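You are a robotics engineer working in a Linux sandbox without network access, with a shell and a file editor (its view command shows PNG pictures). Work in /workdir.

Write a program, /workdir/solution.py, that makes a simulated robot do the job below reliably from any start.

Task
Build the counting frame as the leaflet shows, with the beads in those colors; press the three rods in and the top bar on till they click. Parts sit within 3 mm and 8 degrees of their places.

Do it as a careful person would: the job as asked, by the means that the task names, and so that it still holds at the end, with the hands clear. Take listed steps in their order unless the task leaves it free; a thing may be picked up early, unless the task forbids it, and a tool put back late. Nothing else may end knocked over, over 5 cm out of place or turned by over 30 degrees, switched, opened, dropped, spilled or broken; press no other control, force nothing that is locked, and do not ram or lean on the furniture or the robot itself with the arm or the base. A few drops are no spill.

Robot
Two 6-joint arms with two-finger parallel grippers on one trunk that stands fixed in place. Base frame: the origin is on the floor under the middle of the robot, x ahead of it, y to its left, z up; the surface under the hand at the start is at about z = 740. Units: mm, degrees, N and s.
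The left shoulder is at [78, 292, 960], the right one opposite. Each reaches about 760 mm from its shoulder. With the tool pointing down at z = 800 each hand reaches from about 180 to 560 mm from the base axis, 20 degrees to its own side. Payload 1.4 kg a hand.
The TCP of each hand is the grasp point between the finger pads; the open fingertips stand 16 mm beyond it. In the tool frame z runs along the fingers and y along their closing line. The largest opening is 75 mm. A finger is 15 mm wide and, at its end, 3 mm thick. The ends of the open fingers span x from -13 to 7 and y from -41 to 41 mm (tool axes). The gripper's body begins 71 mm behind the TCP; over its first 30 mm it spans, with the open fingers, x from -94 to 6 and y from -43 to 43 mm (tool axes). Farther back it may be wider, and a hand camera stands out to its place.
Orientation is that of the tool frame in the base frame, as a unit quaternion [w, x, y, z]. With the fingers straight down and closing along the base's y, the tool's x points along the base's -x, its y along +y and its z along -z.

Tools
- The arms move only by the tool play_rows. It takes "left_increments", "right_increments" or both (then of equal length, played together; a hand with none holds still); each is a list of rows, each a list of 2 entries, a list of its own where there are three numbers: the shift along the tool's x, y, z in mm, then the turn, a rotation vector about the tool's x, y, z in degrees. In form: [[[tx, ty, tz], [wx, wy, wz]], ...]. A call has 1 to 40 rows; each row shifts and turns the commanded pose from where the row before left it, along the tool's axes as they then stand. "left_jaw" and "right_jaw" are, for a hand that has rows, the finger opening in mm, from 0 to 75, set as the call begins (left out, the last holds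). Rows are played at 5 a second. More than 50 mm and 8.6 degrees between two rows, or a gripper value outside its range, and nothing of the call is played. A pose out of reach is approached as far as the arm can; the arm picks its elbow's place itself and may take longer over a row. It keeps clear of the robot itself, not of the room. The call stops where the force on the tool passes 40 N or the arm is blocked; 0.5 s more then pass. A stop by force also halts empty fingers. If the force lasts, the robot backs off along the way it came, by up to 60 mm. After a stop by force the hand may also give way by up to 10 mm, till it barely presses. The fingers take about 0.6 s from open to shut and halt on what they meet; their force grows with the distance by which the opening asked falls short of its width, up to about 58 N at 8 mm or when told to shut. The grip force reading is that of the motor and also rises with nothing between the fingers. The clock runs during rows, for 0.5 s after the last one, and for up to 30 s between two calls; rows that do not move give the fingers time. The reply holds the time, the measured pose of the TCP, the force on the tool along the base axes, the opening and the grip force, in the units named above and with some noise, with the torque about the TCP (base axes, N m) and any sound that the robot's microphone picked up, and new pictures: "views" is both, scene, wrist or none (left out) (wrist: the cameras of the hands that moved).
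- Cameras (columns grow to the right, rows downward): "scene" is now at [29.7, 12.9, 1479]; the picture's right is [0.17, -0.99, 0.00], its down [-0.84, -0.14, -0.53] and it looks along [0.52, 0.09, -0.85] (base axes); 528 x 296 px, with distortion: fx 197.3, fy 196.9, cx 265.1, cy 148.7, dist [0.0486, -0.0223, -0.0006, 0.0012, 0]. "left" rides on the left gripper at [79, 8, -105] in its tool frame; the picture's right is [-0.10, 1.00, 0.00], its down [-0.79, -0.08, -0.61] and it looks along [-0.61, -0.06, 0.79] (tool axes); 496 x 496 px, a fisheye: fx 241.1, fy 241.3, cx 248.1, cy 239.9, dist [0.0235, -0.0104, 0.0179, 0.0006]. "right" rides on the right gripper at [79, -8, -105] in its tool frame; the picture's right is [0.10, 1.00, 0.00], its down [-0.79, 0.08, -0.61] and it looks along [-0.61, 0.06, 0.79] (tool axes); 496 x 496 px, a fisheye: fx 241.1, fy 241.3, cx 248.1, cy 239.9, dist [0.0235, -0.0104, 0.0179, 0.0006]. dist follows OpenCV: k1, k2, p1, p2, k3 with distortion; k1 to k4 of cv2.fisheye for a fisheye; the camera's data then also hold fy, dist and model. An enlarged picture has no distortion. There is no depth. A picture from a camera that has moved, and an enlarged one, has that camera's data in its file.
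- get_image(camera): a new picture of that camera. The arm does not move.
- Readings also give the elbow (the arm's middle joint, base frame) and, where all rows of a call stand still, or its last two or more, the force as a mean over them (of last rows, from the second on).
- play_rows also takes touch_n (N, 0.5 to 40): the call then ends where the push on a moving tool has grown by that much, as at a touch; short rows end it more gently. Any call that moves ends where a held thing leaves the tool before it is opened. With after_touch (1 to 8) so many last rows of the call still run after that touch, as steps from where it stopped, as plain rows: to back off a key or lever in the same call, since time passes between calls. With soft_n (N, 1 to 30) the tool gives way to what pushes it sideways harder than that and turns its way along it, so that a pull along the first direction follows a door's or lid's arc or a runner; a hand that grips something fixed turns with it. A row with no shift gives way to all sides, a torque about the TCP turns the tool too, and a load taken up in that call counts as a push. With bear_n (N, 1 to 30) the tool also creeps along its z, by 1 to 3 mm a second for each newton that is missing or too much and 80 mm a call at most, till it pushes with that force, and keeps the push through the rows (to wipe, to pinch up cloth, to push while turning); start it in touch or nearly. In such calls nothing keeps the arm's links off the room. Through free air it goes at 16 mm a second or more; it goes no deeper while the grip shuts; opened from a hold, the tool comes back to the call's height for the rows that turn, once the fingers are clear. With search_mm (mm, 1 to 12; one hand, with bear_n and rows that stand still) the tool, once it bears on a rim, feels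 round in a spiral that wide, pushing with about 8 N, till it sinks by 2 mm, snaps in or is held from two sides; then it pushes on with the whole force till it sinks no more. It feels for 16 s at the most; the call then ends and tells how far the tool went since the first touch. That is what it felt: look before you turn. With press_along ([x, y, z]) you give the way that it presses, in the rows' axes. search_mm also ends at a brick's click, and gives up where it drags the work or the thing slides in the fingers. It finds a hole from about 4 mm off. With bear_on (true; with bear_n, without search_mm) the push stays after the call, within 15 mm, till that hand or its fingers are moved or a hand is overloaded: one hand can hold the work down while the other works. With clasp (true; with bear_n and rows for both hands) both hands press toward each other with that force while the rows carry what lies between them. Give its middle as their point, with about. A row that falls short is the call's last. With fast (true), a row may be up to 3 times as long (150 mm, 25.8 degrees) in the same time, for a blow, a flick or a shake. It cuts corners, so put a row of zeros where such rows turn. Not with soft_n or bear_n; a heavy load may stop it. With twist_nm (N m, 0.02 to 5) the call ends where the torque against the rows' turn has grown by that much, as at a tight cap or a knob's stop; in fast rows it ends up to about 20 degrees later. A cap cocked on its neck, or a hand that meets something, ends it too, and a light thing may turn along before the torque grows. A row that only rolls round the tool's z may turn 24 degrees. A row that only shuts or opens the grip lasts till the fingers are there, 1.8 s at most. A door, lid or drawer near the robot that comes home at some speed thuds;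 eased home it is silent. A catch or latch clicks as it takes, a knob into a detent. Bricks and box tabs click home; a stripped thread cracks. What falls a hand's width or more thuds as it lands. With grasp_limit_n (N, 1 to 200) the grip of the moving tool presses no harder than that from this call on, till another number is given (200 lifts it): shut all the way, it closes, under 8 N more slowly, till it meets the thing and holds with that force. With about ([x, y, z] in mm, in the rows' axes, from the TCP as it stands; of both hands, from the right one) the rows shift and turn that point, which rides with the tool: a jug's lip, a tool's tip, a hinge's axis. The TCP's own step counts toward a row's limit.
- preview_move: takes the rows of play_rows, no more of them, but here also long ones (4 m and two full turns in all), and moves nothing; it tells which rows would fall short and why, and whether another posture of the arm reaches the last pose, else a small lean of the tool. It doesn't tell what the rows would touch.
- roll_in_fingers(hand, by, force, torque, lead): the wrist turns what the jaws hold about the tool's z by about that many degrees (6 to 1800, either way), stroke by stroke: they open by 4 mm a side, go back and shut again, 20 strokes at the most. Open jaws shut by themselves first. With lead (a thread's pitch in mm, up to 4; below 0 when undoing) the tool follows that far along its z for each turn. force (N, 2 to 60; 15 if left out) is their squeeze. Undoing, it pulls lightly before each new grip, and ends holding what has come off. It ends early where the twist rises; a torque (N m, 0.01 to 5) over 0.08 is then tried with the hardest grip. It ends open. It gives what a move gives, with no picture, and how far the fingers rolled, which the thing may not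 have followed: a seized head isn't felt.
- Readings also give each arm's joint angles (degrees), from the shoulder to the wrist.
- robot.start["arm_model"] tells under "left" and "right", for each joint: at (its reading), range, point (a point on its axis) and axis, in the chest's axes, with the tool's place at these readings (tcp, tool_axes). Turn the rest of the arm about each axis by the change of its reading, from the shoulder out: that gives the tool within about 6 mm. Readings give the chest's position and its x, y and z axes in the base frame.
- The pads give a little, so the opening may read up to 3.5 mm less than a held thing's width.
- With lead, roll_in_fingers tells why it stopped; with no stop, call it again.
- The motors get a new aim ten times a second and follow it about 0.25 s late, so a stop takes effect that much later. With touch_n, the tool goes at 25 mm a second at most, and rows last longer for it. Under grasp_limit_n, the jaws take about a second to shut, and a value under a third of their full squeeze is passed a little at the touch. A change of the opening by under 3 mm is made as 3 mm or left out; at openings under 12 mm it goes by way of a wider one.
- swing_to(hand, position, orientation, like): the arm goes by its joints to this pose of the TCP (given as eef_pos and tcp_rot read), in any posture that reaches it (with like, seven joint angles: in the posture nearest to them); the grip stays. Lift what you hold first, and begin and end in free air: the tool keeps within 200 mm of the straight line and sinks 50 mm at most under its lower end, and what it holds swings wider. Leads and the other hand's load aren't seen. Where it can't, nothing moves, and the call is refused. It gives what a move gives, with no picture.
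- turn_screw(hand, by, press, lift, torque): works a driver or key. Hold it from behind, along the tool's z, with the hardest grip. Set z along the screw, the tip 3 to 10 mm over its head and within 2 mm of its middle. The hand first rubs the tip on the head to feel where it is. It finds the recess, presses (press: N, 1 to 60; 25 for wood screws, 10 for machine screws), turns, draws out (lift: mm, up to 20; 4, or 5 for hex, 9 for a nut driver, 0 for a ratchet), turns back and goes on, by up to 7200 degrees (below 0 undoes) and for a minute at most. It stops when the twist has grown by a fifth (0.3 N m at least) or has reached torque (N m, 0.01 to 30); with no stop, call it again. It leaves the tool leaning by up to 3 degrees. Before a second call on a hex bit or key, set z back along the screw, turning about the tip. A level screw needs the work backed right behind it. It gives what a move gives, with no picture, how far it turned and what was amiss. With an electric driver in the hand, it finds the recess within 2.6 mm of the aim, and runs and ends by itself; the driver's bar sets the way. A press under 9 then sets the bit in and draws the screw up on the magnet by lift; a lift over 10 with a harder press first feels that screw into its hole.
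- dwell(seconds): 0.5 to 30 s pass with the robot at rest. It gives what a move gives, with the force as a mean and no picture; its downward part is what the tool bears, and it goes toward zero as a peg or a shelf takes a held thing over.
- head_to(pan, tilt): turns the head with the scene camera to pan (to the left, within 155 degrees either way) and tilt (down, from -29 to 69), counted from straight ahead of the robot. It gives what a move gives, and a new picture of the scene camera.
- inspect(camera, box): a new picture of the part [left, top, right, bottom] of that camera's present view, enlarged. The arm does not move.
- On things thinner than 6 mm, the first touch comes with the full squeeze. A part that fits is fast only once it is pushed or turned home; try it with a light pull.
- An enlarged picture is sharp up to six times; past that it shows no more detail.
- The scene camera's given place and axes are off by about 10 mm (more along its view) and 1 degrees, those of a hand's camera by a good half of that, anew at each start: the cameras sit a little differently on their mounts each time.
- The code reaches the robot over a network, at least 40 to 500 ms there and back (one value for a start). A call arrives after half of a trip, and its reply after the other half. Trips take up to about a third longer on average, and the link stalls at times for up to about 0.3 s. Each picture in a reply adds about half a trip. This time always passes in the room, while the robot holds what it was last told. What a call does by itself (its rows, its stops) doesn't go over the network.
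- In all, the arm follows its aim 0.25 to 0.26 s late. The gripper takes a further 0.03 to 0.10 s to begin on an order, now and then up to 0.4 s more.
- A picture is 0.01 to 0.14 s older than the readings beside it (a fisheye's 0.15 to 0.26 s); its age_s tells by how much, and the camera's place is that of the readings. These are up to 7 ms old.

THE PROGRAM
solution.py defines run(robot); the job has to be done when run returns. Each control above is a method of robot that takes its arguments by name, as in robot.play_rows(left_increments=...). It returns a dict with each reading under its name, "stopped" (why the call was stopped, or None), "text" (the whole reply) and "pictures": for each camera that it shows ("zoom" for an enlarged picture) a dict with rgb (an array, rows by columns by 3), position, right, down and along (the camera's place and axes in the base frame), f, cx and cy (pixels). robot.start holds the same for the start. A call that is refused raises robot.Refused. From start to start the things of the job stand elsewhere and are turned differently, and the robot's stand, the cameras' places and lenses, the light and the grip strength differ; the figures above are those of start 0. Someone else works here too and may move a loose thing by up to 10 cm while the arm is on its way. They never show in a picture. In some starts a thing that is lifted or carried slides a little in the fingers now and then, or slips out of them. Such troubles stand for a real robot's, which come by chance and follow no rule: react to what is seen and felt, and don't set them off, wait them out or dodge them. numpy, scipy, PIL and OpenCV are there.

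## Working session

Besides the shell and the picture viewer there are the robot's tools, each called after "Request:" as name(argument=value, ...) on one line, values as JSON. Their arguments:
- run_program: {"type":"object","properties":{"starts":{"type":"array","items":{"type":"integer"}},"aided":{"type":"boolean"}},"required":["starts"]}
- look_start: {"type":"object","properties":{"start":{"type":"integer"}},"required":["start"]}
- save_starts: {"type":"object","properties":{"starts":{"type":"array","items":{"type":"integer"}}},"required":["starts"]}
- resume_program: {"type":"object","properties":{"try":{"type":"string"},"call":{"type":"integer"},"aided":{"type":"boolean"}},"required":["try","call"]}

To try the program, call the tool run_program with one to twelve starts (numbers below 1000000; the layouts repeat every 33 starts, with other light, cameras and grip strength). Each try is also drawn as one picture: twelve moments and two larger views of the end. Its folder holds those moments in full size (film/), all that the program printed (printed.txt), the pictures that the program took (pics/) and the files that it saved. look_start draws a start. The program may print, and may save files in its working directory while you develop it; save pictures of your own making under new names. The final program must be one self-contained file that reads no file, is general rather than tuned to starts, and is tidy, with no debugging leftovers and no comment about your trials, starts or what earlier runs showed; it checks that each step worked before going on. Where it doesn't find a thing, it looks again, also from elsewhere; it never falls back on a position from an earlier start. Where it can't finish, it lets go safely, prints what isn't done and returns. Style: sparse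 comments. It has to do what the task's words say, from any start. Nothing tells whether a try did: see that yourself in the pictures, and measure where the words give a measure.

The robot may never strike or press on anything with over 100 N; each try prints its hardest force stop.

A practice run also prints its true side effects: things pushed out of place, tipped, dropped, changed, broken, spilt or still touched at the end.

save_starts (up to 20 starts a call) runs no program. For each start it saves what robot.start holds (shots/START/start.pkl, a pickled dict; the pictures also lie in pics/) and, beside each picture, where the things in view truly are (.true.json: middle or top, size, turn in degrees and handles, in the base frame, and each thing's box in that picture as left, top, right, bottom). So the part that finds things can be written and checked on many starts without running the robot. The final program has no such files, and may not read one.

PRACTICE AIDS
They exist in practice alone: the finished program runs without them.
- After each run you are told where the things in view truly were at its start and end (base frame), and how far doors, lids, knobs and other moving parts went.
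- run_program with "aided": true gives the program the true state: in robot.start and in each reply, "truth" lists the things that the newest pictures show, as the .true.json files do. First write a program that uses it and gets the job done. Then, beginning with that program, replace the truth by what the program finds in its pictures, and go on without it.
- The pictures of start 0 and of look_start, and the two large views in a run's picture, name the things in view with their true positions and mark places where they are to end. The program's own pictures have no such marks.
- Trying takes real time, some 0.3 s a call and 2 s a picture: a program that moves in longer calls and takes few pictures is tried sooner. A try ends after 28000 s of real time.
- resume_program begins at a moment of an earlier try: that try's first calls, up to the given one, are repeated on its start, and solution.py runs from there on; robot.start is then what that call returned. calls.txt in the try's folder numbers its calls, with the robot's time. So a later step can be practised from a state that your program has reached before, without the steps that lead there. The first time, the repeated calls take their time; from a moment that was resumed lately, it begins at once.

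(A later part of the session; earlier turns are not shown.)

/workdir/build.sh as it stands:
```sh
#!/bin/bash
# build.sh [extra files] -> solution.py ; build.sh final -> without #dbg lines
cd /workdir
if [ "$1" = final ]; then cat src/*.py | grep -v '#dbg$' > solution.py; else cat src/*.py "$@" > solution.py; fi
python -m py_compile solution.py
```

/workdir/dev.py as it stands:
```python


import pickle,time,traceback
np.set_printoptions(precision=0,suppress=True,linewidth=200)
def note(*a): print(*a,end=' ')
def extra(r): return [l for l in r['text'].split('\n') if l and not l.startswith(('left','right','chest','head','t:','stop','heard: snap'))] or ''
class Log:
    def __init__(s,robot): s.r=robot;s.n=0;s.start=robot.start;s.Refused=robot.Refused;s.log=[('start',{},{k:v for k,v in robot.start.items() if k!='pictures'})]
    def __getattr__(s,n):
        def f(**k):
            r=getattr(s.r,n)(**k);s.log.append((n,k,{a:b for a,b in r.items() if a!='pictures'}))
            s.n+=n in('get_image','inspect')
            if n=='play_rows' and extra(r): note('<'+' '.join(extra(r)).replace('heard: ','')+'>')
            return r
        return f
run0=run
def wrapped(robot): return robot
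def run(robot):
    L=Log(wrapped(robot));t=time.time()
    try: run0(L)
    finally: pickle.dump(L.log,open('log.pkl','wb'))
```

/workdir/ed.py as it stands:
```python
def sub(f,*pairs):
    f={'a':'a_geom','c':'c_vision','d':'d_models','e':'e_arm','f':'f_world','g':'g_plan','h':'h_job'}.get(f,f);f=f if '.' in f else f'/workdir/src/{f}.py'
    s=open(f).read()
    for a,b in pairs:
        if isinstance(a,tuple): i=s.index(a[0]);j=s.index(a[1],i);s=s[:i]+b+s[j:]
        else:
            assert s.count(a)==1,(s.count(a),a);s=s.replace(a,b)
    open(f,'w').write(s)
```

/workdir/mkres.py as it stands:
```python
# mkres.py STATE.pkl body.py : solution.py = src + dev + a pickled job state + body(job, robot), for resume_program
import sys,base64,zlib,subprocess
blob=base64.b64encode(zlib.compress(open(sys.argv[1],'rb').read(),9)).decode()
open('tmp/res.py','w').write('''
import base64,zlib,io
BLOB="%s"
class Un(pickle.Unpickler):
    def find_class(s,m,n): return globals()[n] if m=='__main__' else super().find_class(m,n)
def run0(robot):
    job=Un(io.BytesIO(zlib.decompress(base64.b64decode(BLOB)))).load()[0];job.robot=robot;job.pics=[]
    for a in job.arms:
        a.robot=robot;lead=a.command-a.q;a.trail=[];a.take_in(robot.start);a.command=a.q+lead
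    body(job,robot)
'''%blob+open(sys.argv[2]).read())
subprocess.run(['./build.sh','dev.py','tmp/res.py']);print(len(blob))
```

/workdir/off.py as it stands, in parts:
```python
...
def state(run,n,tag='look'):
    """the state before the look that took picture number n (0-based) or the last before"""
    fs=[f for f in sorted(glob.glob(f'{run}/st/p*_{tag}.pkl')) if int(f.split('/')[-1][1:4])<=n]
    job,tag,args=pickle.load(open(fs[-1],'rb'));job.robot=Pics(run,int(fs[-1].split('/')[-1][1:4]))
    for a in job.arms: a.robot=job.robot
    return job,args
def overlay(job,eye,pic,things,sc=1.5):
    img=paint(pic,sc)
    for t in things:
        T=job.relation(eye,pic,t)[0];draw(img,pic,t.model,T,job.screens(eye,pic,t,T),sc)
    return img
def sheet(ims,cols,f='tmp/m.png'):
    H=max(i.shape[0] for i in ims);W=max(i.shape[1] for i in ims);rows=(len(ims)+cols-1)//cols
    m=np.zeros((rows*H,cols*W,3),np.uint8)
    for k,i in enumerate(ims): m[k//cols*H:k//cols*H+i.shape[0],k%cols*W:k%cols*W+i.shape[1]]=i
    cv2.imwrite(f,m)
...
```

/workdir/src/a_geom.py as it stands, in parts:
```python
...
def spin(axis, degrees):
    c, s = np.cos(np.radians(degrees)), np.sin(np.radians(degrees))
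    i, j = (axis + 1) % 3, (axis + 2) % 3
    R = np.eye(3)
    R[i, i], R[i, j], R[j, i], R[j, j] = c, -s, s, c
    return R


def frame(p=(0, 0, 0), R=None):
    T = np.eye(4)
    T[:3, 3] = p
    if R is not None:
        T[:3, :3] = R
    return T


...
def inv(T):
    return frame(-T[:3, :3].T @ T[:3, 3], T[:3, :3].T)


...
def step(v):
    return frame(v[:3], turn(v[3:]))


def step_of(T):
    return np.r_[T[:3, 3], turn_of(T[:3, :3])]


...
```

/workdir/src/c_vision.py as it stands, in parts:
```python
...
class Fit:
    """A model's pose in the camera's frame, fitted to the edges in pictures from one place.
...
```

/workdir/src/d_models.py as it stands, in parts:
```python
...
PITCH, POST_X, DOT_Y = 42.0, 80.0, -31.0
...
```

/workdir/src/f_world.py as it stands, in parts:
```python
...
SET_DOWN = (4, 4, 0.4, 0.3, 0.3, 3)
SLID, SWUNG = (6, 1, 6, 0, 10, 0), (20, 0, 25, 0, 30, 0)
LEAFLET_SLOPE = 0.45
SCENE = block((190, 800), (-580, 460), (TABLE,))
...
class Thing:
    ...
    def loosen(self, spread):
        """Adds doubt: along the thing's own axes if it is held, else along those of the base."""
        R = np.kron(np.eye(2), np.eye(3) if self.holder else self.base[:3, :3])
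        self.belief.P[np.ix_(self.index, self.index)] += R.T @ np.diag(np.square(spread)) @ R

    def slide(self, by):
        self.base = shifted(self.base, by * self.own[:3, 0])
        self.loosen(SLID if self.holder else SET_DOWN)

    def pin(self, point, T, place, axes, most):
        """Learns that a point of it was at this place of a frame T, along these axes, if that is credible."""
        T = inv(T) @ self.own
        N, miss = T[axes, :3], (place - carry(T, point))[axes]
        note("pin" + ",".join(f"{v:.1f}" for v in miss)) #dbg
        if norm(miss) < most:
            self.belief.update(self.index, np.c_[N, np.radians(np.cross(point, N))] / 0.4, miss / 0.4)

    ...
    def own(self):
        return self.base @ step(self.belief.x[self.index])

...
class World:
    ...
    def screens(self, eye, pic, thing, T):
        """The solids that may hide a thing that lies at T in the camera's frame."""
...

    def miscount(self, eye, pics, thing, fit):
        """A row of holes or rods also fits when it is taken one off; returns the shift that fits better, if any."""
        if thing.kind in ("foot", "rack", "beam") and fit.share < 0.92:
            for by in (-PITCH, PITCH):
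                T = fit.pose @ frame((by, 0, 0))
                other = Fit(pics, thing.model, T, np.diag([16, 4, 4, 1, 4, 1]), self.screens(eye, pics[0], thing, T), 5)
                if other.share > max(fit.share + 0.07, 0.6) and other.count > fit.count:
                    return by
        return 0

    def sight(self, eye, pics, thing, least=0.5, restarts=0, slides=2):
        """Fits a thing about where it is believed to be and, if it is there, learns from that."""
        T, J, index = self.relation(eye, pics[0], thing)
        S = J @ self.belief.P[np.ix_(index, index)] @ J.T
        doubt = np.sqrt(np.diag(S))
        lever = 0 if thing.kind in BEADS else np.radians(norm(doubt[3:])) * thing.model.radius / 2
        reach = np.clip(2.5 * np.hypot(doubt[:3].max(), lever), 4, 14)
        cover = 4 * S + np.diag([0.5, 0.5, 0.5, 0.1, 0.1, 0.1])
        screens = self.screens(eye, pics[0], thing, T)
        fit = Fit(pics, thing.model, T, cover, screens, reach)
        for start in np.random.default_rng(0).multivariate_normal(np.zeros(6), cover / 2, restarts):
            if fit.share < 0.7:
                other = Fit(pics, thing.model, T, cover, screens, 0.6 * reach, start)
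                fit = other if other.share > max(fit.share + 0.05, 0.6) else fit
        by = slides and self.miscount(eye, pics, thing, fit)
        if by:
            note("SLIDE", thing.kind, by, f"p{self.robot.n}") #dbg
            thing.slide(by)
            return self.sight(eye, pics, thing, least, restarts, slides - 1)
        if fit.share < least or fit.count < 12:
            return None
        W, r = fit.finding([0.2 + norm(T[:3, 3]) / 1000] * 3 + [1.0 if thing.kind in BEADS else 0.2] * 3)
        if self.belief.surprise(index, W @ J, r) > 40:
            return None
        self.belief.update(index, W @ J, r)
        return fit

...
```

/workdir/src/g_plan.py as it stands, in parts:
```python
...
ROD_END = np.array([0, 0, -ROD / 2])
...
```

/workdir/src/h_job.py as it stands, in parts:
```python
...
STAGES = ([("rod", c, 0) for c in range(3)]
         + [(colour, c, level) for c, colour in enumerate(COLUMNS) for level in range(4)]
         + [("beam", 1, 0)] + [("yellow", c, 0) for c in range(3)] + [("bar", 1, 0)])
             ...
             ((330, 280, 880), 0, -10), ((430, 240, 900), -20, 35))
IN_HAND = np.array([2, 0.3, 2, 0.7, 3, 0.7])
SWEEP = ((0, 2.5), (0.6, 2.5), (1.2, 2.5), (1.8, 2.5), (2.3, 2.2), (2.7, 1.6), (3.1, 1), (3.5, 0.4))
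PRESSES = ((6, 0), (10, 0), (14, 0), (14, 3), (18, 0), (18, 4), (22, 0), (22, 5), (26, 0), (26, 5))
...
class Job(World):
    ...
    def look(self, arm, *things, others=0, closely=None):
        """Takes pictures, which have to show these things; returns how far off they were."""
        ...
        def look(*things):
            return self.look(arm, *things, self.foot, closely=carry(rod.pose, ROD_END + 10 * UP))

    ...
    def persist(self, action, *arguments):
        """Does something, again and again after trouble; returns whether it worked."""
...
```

View /workdir/tmp/m.png

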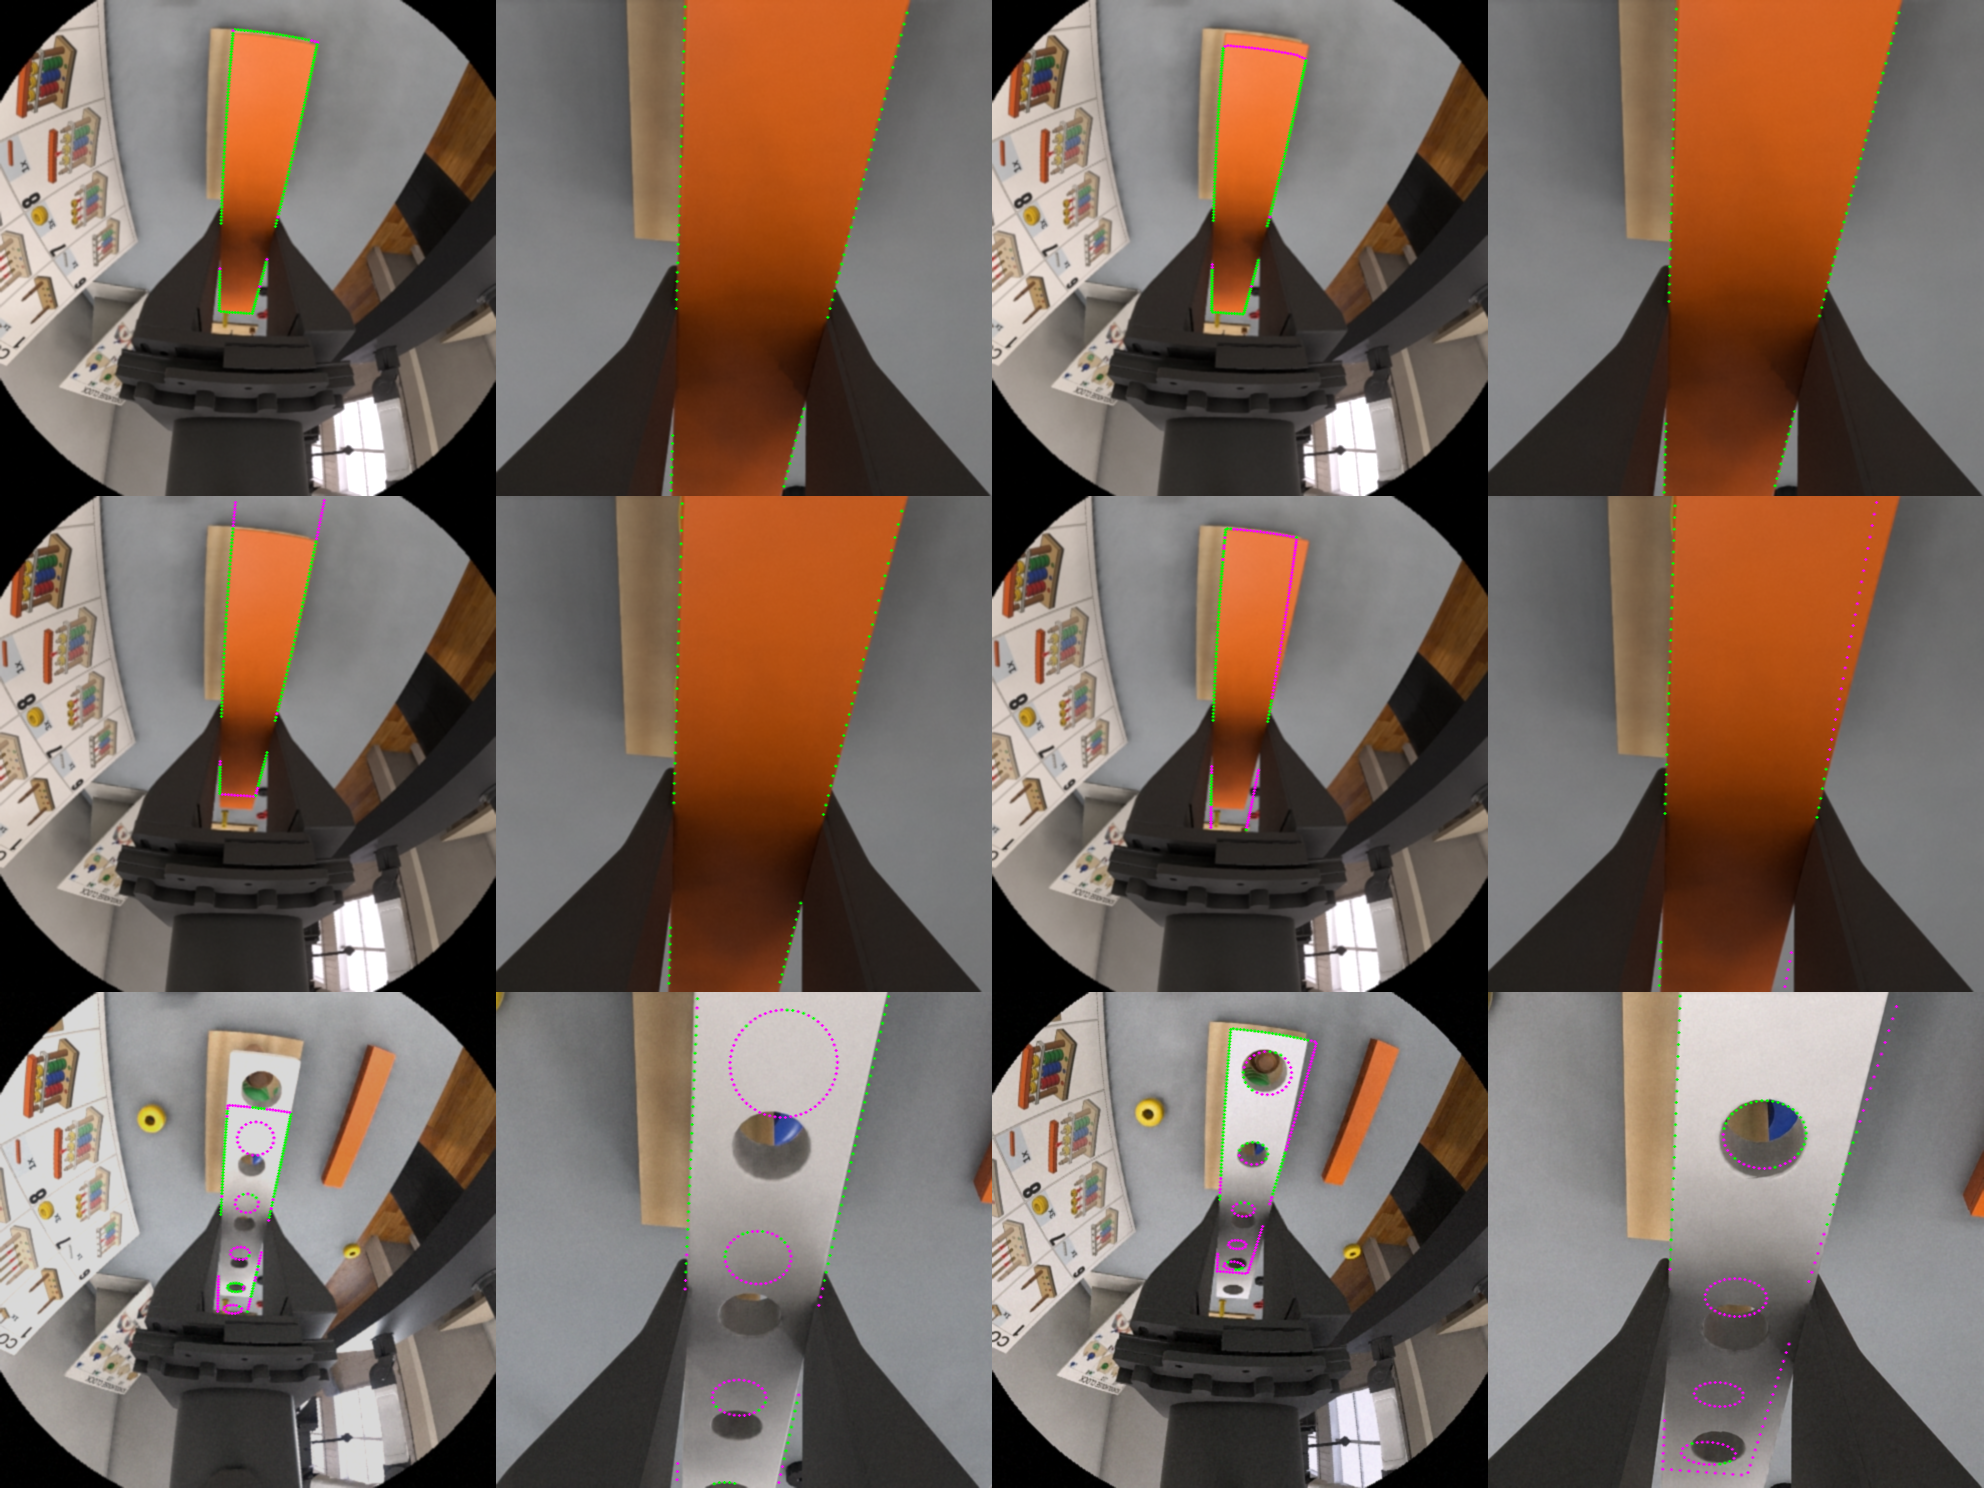

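```bash
cd /workdir && export OMP_NUM_THREADS=1 OPENBLAS_NUM_THREADS=1 && cat > an73.py <<'E'
# held parts: belief shifted (own axes x,z,pitch about the TCP), error of the fit that results
exec(open('off.py').read())
def note(*a): pass
shapes=sys.argv[1].split(',')
for run in sys.argv[2:]:
  k=0
  for f in sorted(glob.glob(f'runs/{run}/st/p*_look.pkl')):
    n=int(f.split('/')[-1][1:4])
    job,(args,kw)=state('runs/'+run,n);arm=args[0]
    if not(arm.held and arm.held.shape in shapes and arm.held in args): continue
    k+=1
    if arm.held.shape=='bead' and k%4: continue
    t0=time.time();job.look(*args[:2],**kw);t0=time.time()-t0;ref=arm.held.own;o=[];sh=job.sight(arm,job.pics,arm.held,.1).share
    bys={'rod':((0,-20,0),(0,-10,0),(0,-5,0),(0,5,0),(0,10,0),(0,20,0),(5,0,0),(-5,0,0),(0,0,8),(0,0,-8),(3,8,8)),
         'bead':((3,0,0),(-3,0,0),(6,0,0),(-6,0,0),(0,3,0),(0,6,0),(0,-4,0),(0,0,12),(0,0,-12),(3,3,10))}.get(arm.held.shape,
         ((-43,0,0),(-20,0,0),(-10,0,0),(-5,0,0),(5,0,0),(10,0,0),(20,0,0),(43,0,0),(0,6,0),(0,0,12),(0,0,-12),(6,5,8)))
    for by in bys:
        job,(args,kw)=state('runs/'+run,n);arm=args[0];t=arm.held
        t.base=frame(R=spin(1,by[2]))@t.base@frame((by[0],0,by[1]))
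        try:
            job.look(*args[:2],**kw);E=frame(ROD_END*(t.kind=='rod'));e=step_of(inv(ref@E)@t.own@E);o.append('.' if max(abs(e[[0,2,4]]))<1 else f'{e[0]:.0f},{e[2]:.0f},{e[4]:.0f}')
        except Trouble as e: o.append('X')
    print(run[9:],n,t.kind[:4],f'{sh*100:.0f} {t0:.1f}s',*[f'{x:>8s}' for x in o],flush=True)
E
python an73.py rod,bead 036_start163 036_start196 > tmp/o1.txt 2>&1 & python an73.py rod,bead 036_start229 036_start262 > tmp/o2.txt 2>&1; wait; cat tmp/o1.txt tmp/o2.txt; cat runs/03[0-6]*/printed.txt | tr ' ' '\n' | grep -E '^(ro|be|ba|re|bl|gr|ye|fo|ra)[0-9]+$' | cut -c1-2 | sort | uniq -c;  cat runs/03[0-6]*/printed.txt | grep -o 'retry [a-z]*' | sort | uniq -c
```

```text
163 16 rod 89 0.1s -1,-20,1  1,-1,-1  3,-2,-2   -3,2,2   -2,8,2   -2,2,1   1,-1,2  -1,1,-2   -2,1,2  2,-1,-2   -6,4,7
163 22 rod 90 0.1s -1,-20,1  2,-1,-2  3,-2,-2   -3,2,2   -2,9,2   -2,2,0   1,-1,2  -1,1,-2   -2,1,2  2,-1,-2   -6,4,7
163 28 rod 90 0.1s -0,-20,0  2,-1,-2  3,-2,-2   -3,2,2   -2,8,2   -2,2,0   1,-1,2  -1,1,-2   -2,1,2  2,-1,-2   -5,4,6
163 34 red 87 0.1s        .        .        .        .        .   -1,1,1        .   -1,1,5  1,-1,-3   -1,1,4
163 51 red 86 0.1s        .        .  1,-1,-1   -1,1,1        .        .        .   -1,1,3  2,-1,-3   -1,1,2
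163 65 blue 86 0.1s  2,-0,-0   -2,0,0        .  -5,1,-2  -0,2,-0        .        .  -2,0,12  1,1,-12    2,1,9
163 85 gree 82 0.0s        .        .        .        .        .   -1,1,1        .   -1,1,4  1,-1,-3   -1,1,4
163 117 yell 94 0.0s  1,-1,-1        .  3,-2,-2   -2,1,1        .        .        .   -1,1,3  3,-2,-5   -0,0,2
196 16 rod 93 0.1s -0,-20,0  2,-1,-2  3,-2,-2   -3,2,2   -2,9,2   -2,2,0   1,-1,2  -1,1,-2   -2,1,2  2,-1,-2   -6,4,7
196 22 rod 91 0.1s -2,-20,1  2,-2,-2  3,-2,-2   -3,2,2   -2,9,2  -2,2,-0   1,-1,2  -1,1,-2        .  2,-1,-2   -6,5,7
196 28 rod 88 0.1s -0,-20,0  2,-1,-2  3,-2,-2   -3,2,2   -2,8,2   -2,2,0   1,-1,2  -1,1,-2   -2,1,2  2,-1,-2   -5,4,7
196 34 red 85 0.0s        .        .  1,-1,-1   -1,1,1        .   -1,1,1        .   -1,1,5  2,-2,-6   -1,1,4
196 51 red 84 0.0s        .        .  1,-1,-1   -1,1,1        .        .        .   -1,1,3  2,-1,-5   -1,1,2
196 71 blue 79 0.0s  2,-0,-0   -1,0,0  5,-1,-1   -2,0,1        .        .        .   -1,0,2  3,-0,-3   -0,0,2
196 91 gree 90 0.0s        .        .  1,-1,-1   -1,1,1        .        .        .   -1,1,3  2,-1,-4   -1,1,2
196 112 yell 95 0.0s        .        .  2,-1,-1   -2,1,1        .        .        .   -1,1,3  3,-1,-5   -0,0,2
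229 16 rod 88 0.1s -2,-20,1  2,-1,-1  3,-2,-2   -3,2,2   -3,8,2   -2,2,1   1,-1,2  -1,1,-2   -2,1,2  2,-1,-2   -6,4,7
229 22 rod 89 0.1s -2,-20,1  2,-1,-2  3,-2,-2   -3,2,2   -3,8,2  -2,2,-0   1,-1,2  -1,1,-2   -2,1,2  2,-1,-2   -6,5,7
229 28 rod 86 0.1s  3,-2,-2  2,-1,-2  3,-2,-2   -3,2,2   -2,8,2   -2,2,0   1,-1,2  -1,1,-2   -2,1,2  2,-1,-2   -5,4,7
229 34 red 82 0.1s        .        .  1,-1,-1   -1,1,1        .   -1,1,1        .   -1,1,4  2,-2,-5   -1,1,3
229 51 red 80 0.1s        .        .  2,-1,-1   -1,1,1        .        .        .   -1,1,3  2,-1,-4   -1,1,3
229 71 blue 76 0.0s  1,-0,-0   -1,0,0  3,-1,-1   -2,0,1        .        .        .  -1,-0,6  2,-0,-2   3,-1,4
229 91 gree 80 0.0s        .        .  2,-1,-1   -1,1,1        .        .        .   -1,1,3  2,-1,-4   -1,1,2
229 112 yell 89 0.0s  2,-1,-2        .  3,-2,-3   -2,1,1        .        .        .   -1,1,3  3,-2,-5   -1,1,3
262 16 rod 91 0.1s -1,-20,1 0,-10,-0  3,-2,-2   -3,2,2   -2,9,2   -3,2,1   1,-1,2  -1,1,-2   -2,1,3  2,-1,-2   -7,4,7
262 22 rod 90 0.1s -2,-20,1  3,-2,-3  3,-2,-2   -3,2,2   -2,9,2  -2,2,-1   1,-1,2  -1,1,-2   -2,1,3  2,-1,-2   -7,5,8
262 28 rod 88 0.1s -0,-19,0  3,-2,-2  3,-2,-2   -3,2,2   -2,8,2   -2,1,0   1,-1,2  -1,1,-2   -2,1,2  2,-1,-2   -6,4,7
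262 34 red 87 0.1s        .        .  1,-1,-1   -1,1,1        .   -1,1,1  1,-1,-1   -1,1,4  2,-2,-6   -1,1,3
262 54 blue 86 0.0s        .        .        .   -1,1,1        .   -1,1,1        .   -1,1,5  1,-1,-3   -1,1,4
262 74 gree 82 0.0s        .        .  1,-1,-1   -1,1,1        .   -1,1,1        .   -1,1,4  2,-1,-5   -1,1,3
262 115 yell 93 0.0s        .        .  2,-1,-1   -1,1,1        .        .        .   -1,1,2  1,-1,-3   -0,0,2
      3 ba
      1 fo
      2 gr
      3 ye
     23 retry bar
     10 retry blue
      3 retry foot
      5 retry green
      1 retry rack
      8 retry red
      2 retry yellow
```

```bash
cd /workdir && export OMP_NUM_THREADS=1 OPENBLAS_NUM_THREADS=1 && python - <<'E'
from ed import sub
sub('f',
(('    def slide(self, by)','    def pin(self'),'''    def slide(self, by):
        """Shifts it by a step along its own axes: in the plane of the pads if held, else lengthwise."""
        free = (1, 0, 1, 0, 1, 0) if self.holder else (1, 0, 0, 0, 0, 0)
        self.base = self.own @ step(by * free) @ inv(self.own) @ self.base
        self.loosen(IN_HAND if self.holder else SET_DOWN)

'''),
('''SLID, SWUNG = (6, 1, 6, 0, 10, 0), (20, 0, 25, 0, 30, 0)
''','''IN_HAND, SLID, SWUNG = (2, 0.3, 2, 0.7, 3, 0.7), (6, 1, 6, 0, 10, 0), (20, 0, 25, 0, 30, 0)
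'''),
(('    def miscount(','    def sight(self'),'''    def better_fit(self, eye, pics, thing, fit):
        """A long part also fits fairly well where it is not, as one hole off: tries it farther along."""
        if thing.kind not in ("foot", "rack", "beam", "bar") or fit.share > 0.92:
            return None
        starts = [(-PITCH, 0), (PITCH, 0)]
        if thing.holder:
            starts += itertools.product((-24, -14, -7, 0, 7, 14, 24), (-11, 0, 11))
        poses = [fit.pose @ step((x, 0, 0, 0, pitch, 0)) for x, pitch in starts]
        fits = [Fit(pics, thing.model, T, np.diag([36, 2, 16, 1, 16, 1]), self.screens(eye, pics[0], thing, T))
                for T in poses]
        better = [f for f in fits if f.share > max(fit.share + 0.07, 0.6) and f.count > fit.count]
        return max(better, key=lambda f: f.share * f.count, default=None)

'''),
(('        by = slides and','            return self.sight(eye, pics, thing, least, restarts, slides'),'''        better = slides and self.better_fit(eye, pics, thing, fit)
        if better:
            note("SLIDE", thing.kind, step_of(inv(T) @ better.pose)[::2], f"p{self.robot.n}") #dbg
            thing.slide(step_of(inv(T) @ better.pose))
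'''))
sub('h',('''IN_HAND = np.array([2, 0.3, 2, 0.7, 3, 0.7])
''',''))
E
grep -n IN_HAND src/*.py; python an73.py beam,bar 036_start163 036_start196 > tmp/o1.txt 2>&1 & python an73.py beam,bar 036_start229 036_start262 > tmp/o2.txt 2>&1; wait; cat tmp/o1.txt tmp/o2.txt
```

```text
src/f_world.py:10:IN_HAND, SLID, SWUNG = (2, 0.3, 2, 0.7, 3, 0.7), (6, 1, 6, 0, 10, 0), (20, 0, 25, 0, 30, 0)
src/f_world.py:77:        self.loosen(IN_HAND if self.holder else SET_DOWN)
src/h_job.py:200:        thing.put(frame(own[:3, 3] * (1, 0, 1), np.c_[np.cross(y, z), y, z]), IN_HAND, arm)
src/h_job.py:469:            thing.loosen(IN_HAND)
163 108 beam 81 1.5s        .        .        .        .        .        .        .        .        .        .        .        .
163 129 bar 97 0.1s        .        .  -2,0,-0  -2,0,-0        .        .        .        .        .        .        .        .
196 96 beam 80 1.5s        .        .        .        .        .        .        .        .        .        .        .        .
196 117 bar 97 0.1s        .        .        .        .        .        .        .        .        .        .        .        .
196 119 bar 98 0.1s        .        .        .        .        .        .        .        .  -0,3,-0        .        .        .
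229 96 beam 85 1.5s        .        .        .        .        .        .        .        .        .        .        .        .
229 117 bar 98 0.1s        .        .        .        .        .        .        .        .        .  -0,-1,1        .    1,0,0
229 119 bar 98 0.1s        .        .        .        .        .        .        .        .   -0,3,0        .        .        .
262 111 beam 83 1.5s        .        .        .        .        .        .        .        .        .        .        .        .
262 140 bar 98 0.1s        .        .        .        .        .        .        .        .   -0,1,0  -0,-1,1        .        .
```

```bash
cd /workdir && export OMP_NUM_THREADS=1 OPENBLAS_NUM_THREADS=1 && cat > an74.py <<'E'
exec(open('off.py').read())
ims=[]
for run,n,by in (('036_start163',129,(0,0,0)),('036_start163',129,(-5,0,0)),('036_start196',117,(0,0,0)),('036_start229',117,(0,0,0)),('036_start262',140,(0,0,0))):
    job,(args,kw)=state('runs/'+run,n);arm=args[0];t=arm.held
    t.base=frame(R=spin(1,by[2]))@t.base@frame((by[0],0,by[1]));b=step_of(t.own)
    try: job.look(*args[:2],**kw)
    except Trouble as e: print(e)
    a=step_of(t.own);ims+= [overlay(job,arm,job.pics[0],[t],5)[0:400,950:1700]]
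    f=job.sight(arm,job.pics,t,0.1);print(run,n,by,f.share,f.count,b,a,step_of(t.own))
sheet(ims,2)
E
python an74.py; for s in 196 229 262; do tail -c 300 runs/036_start$s/printed.txt; done
```

```text
036_start163 129 (0, 0, 0) 0.9721254355400697 279 [  -1.3    0.    11.5   -0.  -170.    -0. ] [  -1.    -0.    11.1   -0.3 -169.8    0. ] [  -1.    -0.1   11.1   -0.3 -169.8   -0. ]
036_start163 129 (-5, 0, 0) 0.917948717948718 268 [   3.6    0.    10.7   -0.  -170.    -0. ] [   0.9   -0.1   10.4   -0.3 -170.1   -0. ] [   0.9   -0.1   10.4   -0.3 -170.1   -0.1]
036_start196 117 (0, 0, 0) 0.9717314487632509 275 [   0.6    0.    11.    -0.  -169.9   -0. ] [   2.4   -0.    10.4    0.2 -170.2   -0. ] [   2.4   -0.1   10.4    0.2 -170.1   -0.1]
036_start229 117 (0, 0, 0) 0.9750927397986221 276 [   0.4    0.    11.8   -0.  -170.    -0. ] [   2.    -0.    11.5    0.2 -170.3    0. ] [   2.    -0.    11.4    0.2 -170.2    0. ]
036_start262 140 (0, 0, 0) 0.9761904761904762 287 [   0.3    0.    10.3   -0.  -169.9   -0. ] [   1.2   -0.    10.6    0.4 -170.    -0.1] [   1.2   -0.    10.7    0.5 -170.    -0.1]
|0 s1.8:1:1 k11 pin0.1,-0.1 F6 |1 s1.8:1:2 k12 pin-0.6,-0.7 F14 |2 s1.8:1:-0 k11 pin0.5,-0.3 F14 |3 |4 |5 |6 |7 |8 |9 |10 |11 |12 |13 |14 |15 |16 |17 |18 |19 F14 |20 The counting frame is built.
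|0 s1.8:1:1 k12 pin-0.0,-0.4 F14r |1 s1.8:1:2 k11 pin-0.4,-0.8 F14r |2 s1.8:1:1 k12 pin0.1,0.1 F10 |3 |4 |5 |6 |7 |8 |9 |10 |11 |12 |13 |14 |15 |16 |17 |18 |19 n n n n n F14 |20 The counting frame is built.
.] [ -0. 150.] found beam [397. -18. 746.] 0 |16 m [-3. -1. -3.] |17 |18 |19 
  !! #484 p132 the right arm stopped: stopped in row 7 (right hand): the held thing left the tool; the commanded pose is now the measured one !! DROPPED found bar [ 370. -169.  748.] 0 F14 |20 The counting frame is built.
```

View /workdir/tmp/m.png

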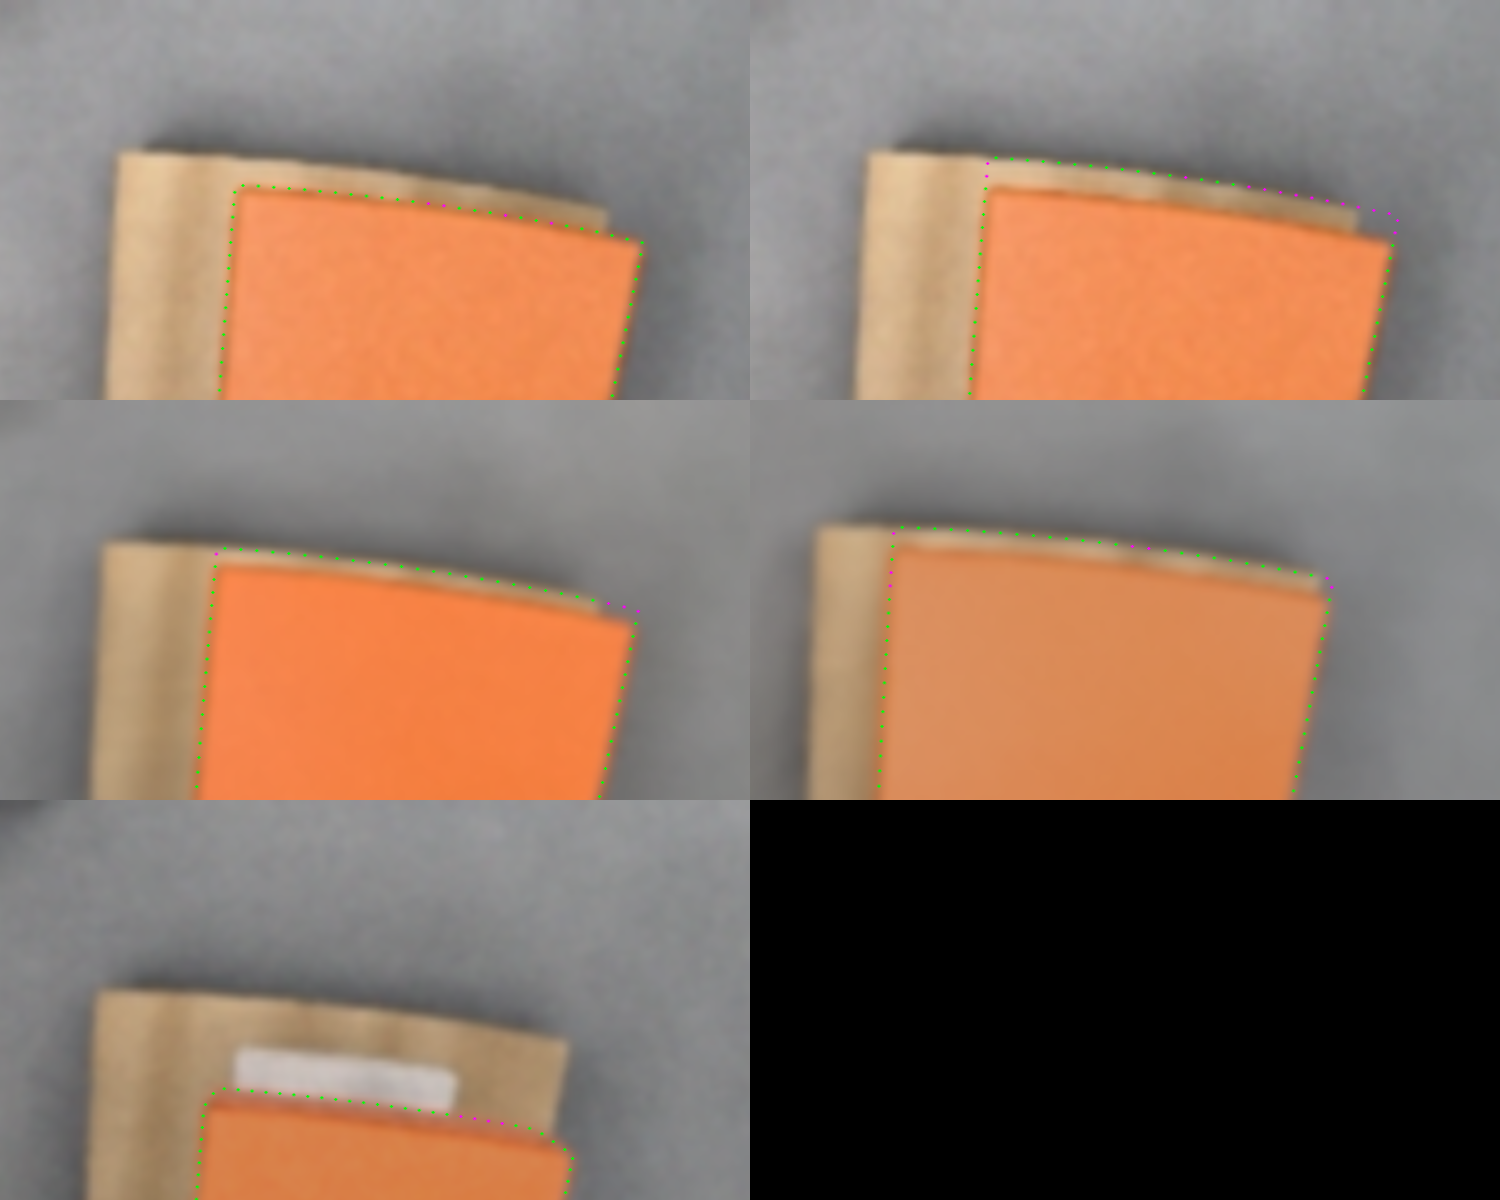

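```bash
cd /workdir && cat > diag2.py <<'E'
def body(job,robot):
    job.trouble=None
    for st in STAGES[15:]:
        ok=job.persist(job.do,st);note('|',st[0],ok)
        if not ok: break
    job.persist(job.withdraw)
E
python mkres.py runs/036_start163/st/p108_look.pkl diag2.py
```

```text
229284
```

Request:
resume_program(try="035_start163", call=369)

```text
start 163: the program ran to its end; ended at 954 s after 99 calls; force stops 0; side effects: none; picture: runs/038_start163/film.png
truly, at the start (base frame, mm): counting frame foot middle [494.0, -144.0, 816.0], turned -88.0 degrees; red bead middle [392.0, 61.0, 748.0], turned -42.0 degrees; red bead middle [483.0, 38.0, 748.0], turned -37.0 degrees; red bead middle [391.0, -433.0, 748.0], turned -155.0 degrees; red bead middle [311.0, -114.0, 748.0], turned -59.0 degrees; blue bead middle [614.0, -21.0, 748.0], turned 120.0 degrees; blue bead middle [308.0, -358.0, 748.0], turned -177.0 degrees; blue bead middle [505.0, 128.0, 748.0], turned -76.0 degrees; blue bead middle [422.0, 124.0, 748.0], turned -17.0 degrees; green bead middle [436.0, -373.0, 748.0], turned -162.0 degrees; green bead middle [298.0, -191.0, 748.0], turned -54.0 degrees; green bead middle [448.0, -294.0, 748.0], turned 106.0 degrees; green bead middle [330.0, 58.0, 748.0], turned 75.0 degrees; yellow bead middle [606.0, -138.0, 748.0], turned 84.0 degrees; yellow bead middle [256.0, 74.0, 748.0], turned 50.0 degrees; yellow bead middle [307.0, 208.0, 748.0], turned -149.0 degrees
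truly, at the end (base frame, mm): counting frame foot middle [493.0, -144.0, 816.0], turned -88.0 degrees; red bead middle [491.0, -101.0, 788.0], turned 0.0 degrees; red bead middle [492.0, -101.0, 820.0], turned 11.0 degrees; red bead middle [491.0, -102.0, 772.0], turned -41.0 degrees; red bead middle [491.0, -101.0, 804.0], turned 5.0 degrees; blue bead middle [493.0, -143.0, 820.0], turned 127.0 degrees; blue bead middle [493.0, -144.0, 772.0], turned -59.0 degrees; blue bead middle [492.0, -143.0, 804.0], turned -118.0 degrees; blue bead middle [493.0, -144.0, 788.0], turned 20.0 degrees; green bead middle [494.0, -185.0, 788.0], turned -59.0 degrees; green bead middle [494.0, -186.0, 804.0], turned -5.0 degrees; green bead middle [494.0, -186.0, 820.0], turned -168.0 degrees; green bead middle [494.0, -185.0, 772.0], turned 112.0 degrees; yellow bead middle [495.0, -185.0, 860.0], turned 83.0 degrees; yellow bead middle [492.0, -101.0, 860.0], turned 37.0 degrees; yellow bead middle [493.0, -143.0, 860.0], turned -162.0 degrees
SLIDE beam [-42.   0.  -0.] p2 d42 | beam True | yellow True | yellow True | yellow True n F6 | bar True
```

```bash
cd /workdir && ls runs/036_start163/st | grep p099 && python mkres.py runs/036_start163/st/p099_look.pkl diag2.py
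```

```text
p099_fetch.pkl
p099_look.pkl
245228
```

Request:
resume_program(try="035_start163", call=360)

```text
start 163: the program ran to its end; ended at 990 s after 129 calls; force stops 0; side effects: none; picture: runs/039_start163/film.png
truly, at the start (base frame, mm): counting frame foot middle [494.0, -144.0, 816.0], turned -88.0 degrees; red bead middle [392.0, 61.0, 748.0], turned -42.0 degrees; red bead middle [483.0, 38.0, 748.0], turned -37.0 degrees; red bead middle [391.0, -433.0, 748.0], turned -155.0 degrees; red bead middle [311.0, -114.0, 748.0], turned -59.0 degrees; blue bead middle [614.0, -21.0, 748.0], turned 120.0 degrees; blue bead middle [308.0, -358.0, 748.0], turned -177.0 degrees; blue bead middle [505.0, 128.0, 748.0], turned -76.0 degrees; blue bead middle [422.0, 124.0, 748.0], turned -17.0 degrees; green bead middle [436.0, -373.0, 748.0], turned -162.0 degrees; green bead middle [298.0, -191.0, 748.0], turned -54.0 degrees; green bead middle [448.0, -294.0, 748.0], turned 106.0 degrees; green bead middle [330.0, 58.0, 748.0], turned 75.0 degrees; yellow bead middle [606.0, -138.0, 748.0], turned 84.0 degrees; yellow bead middle [256.0, 74.0, 748.0], turned 50.0 degrees; yellow bead middle [307.0, 208.0, 748.0], turned -149.0 degrees
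truly, at the end (base frame, mm): counting frame foot middle [493.0, -144.0, 816.0], turned -88.0 degrees; red bead middle [491.0, -101.0, 788.0], turned 0.0 degrees; red bead middle [491.0, -101.0, 820.0], turned 11.0 degrees; red bead middle [491.0, -102.0, 772.0], turned -41.0 degrees; red bead middle [491.0, -101.0, 804.0], turned 5.0 degrees; blue bead middle [493.0, -143.0, 820.0], turned 127.0 degrees; blue bead middle [493.0, -144.0, 772.0], turned -59.0 degrees; blue bead middle [492.0, -143.0, 804.0], turned -118.0 degrees; blue bead middle [493.0, -144.0, 788.0], turned 20.0 degrees; green bead middle [494.0, -185.0, 788.0], turned -59.0 degrees; green bead middle [494.0, -186.0, 804.0], turned -5.0 degrees; green bead middle [494.0, -186.0, 820.0], turned -168.0 degrees; green bead middle [494.0, -185.0, 772.0], turned 112.0 degrees; yellow bead middle [495.0, -185.0, 860.0], turned 91.0 degrees; yellow bead middle [492.0, -102.0, 860.0], turned 37.0 degrees; yellow bead middle [493.0, -143.0, 860.0], turned -165.0 degrees
retry beam p1 SLIDE beam [-55.   0.   0.] p1 d57 | beam True | yellow True m [1. 2. 1.] n n n n n n n n | yellow True | yellow True 
  !! #99 p23 the right arm stopped: stopped in row 5 (right hand): the held thing left the tool; the commanded pose is now the measured one !! DROPPED found bar [ 372. -166.  749.] 0 F10 | bar True
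```

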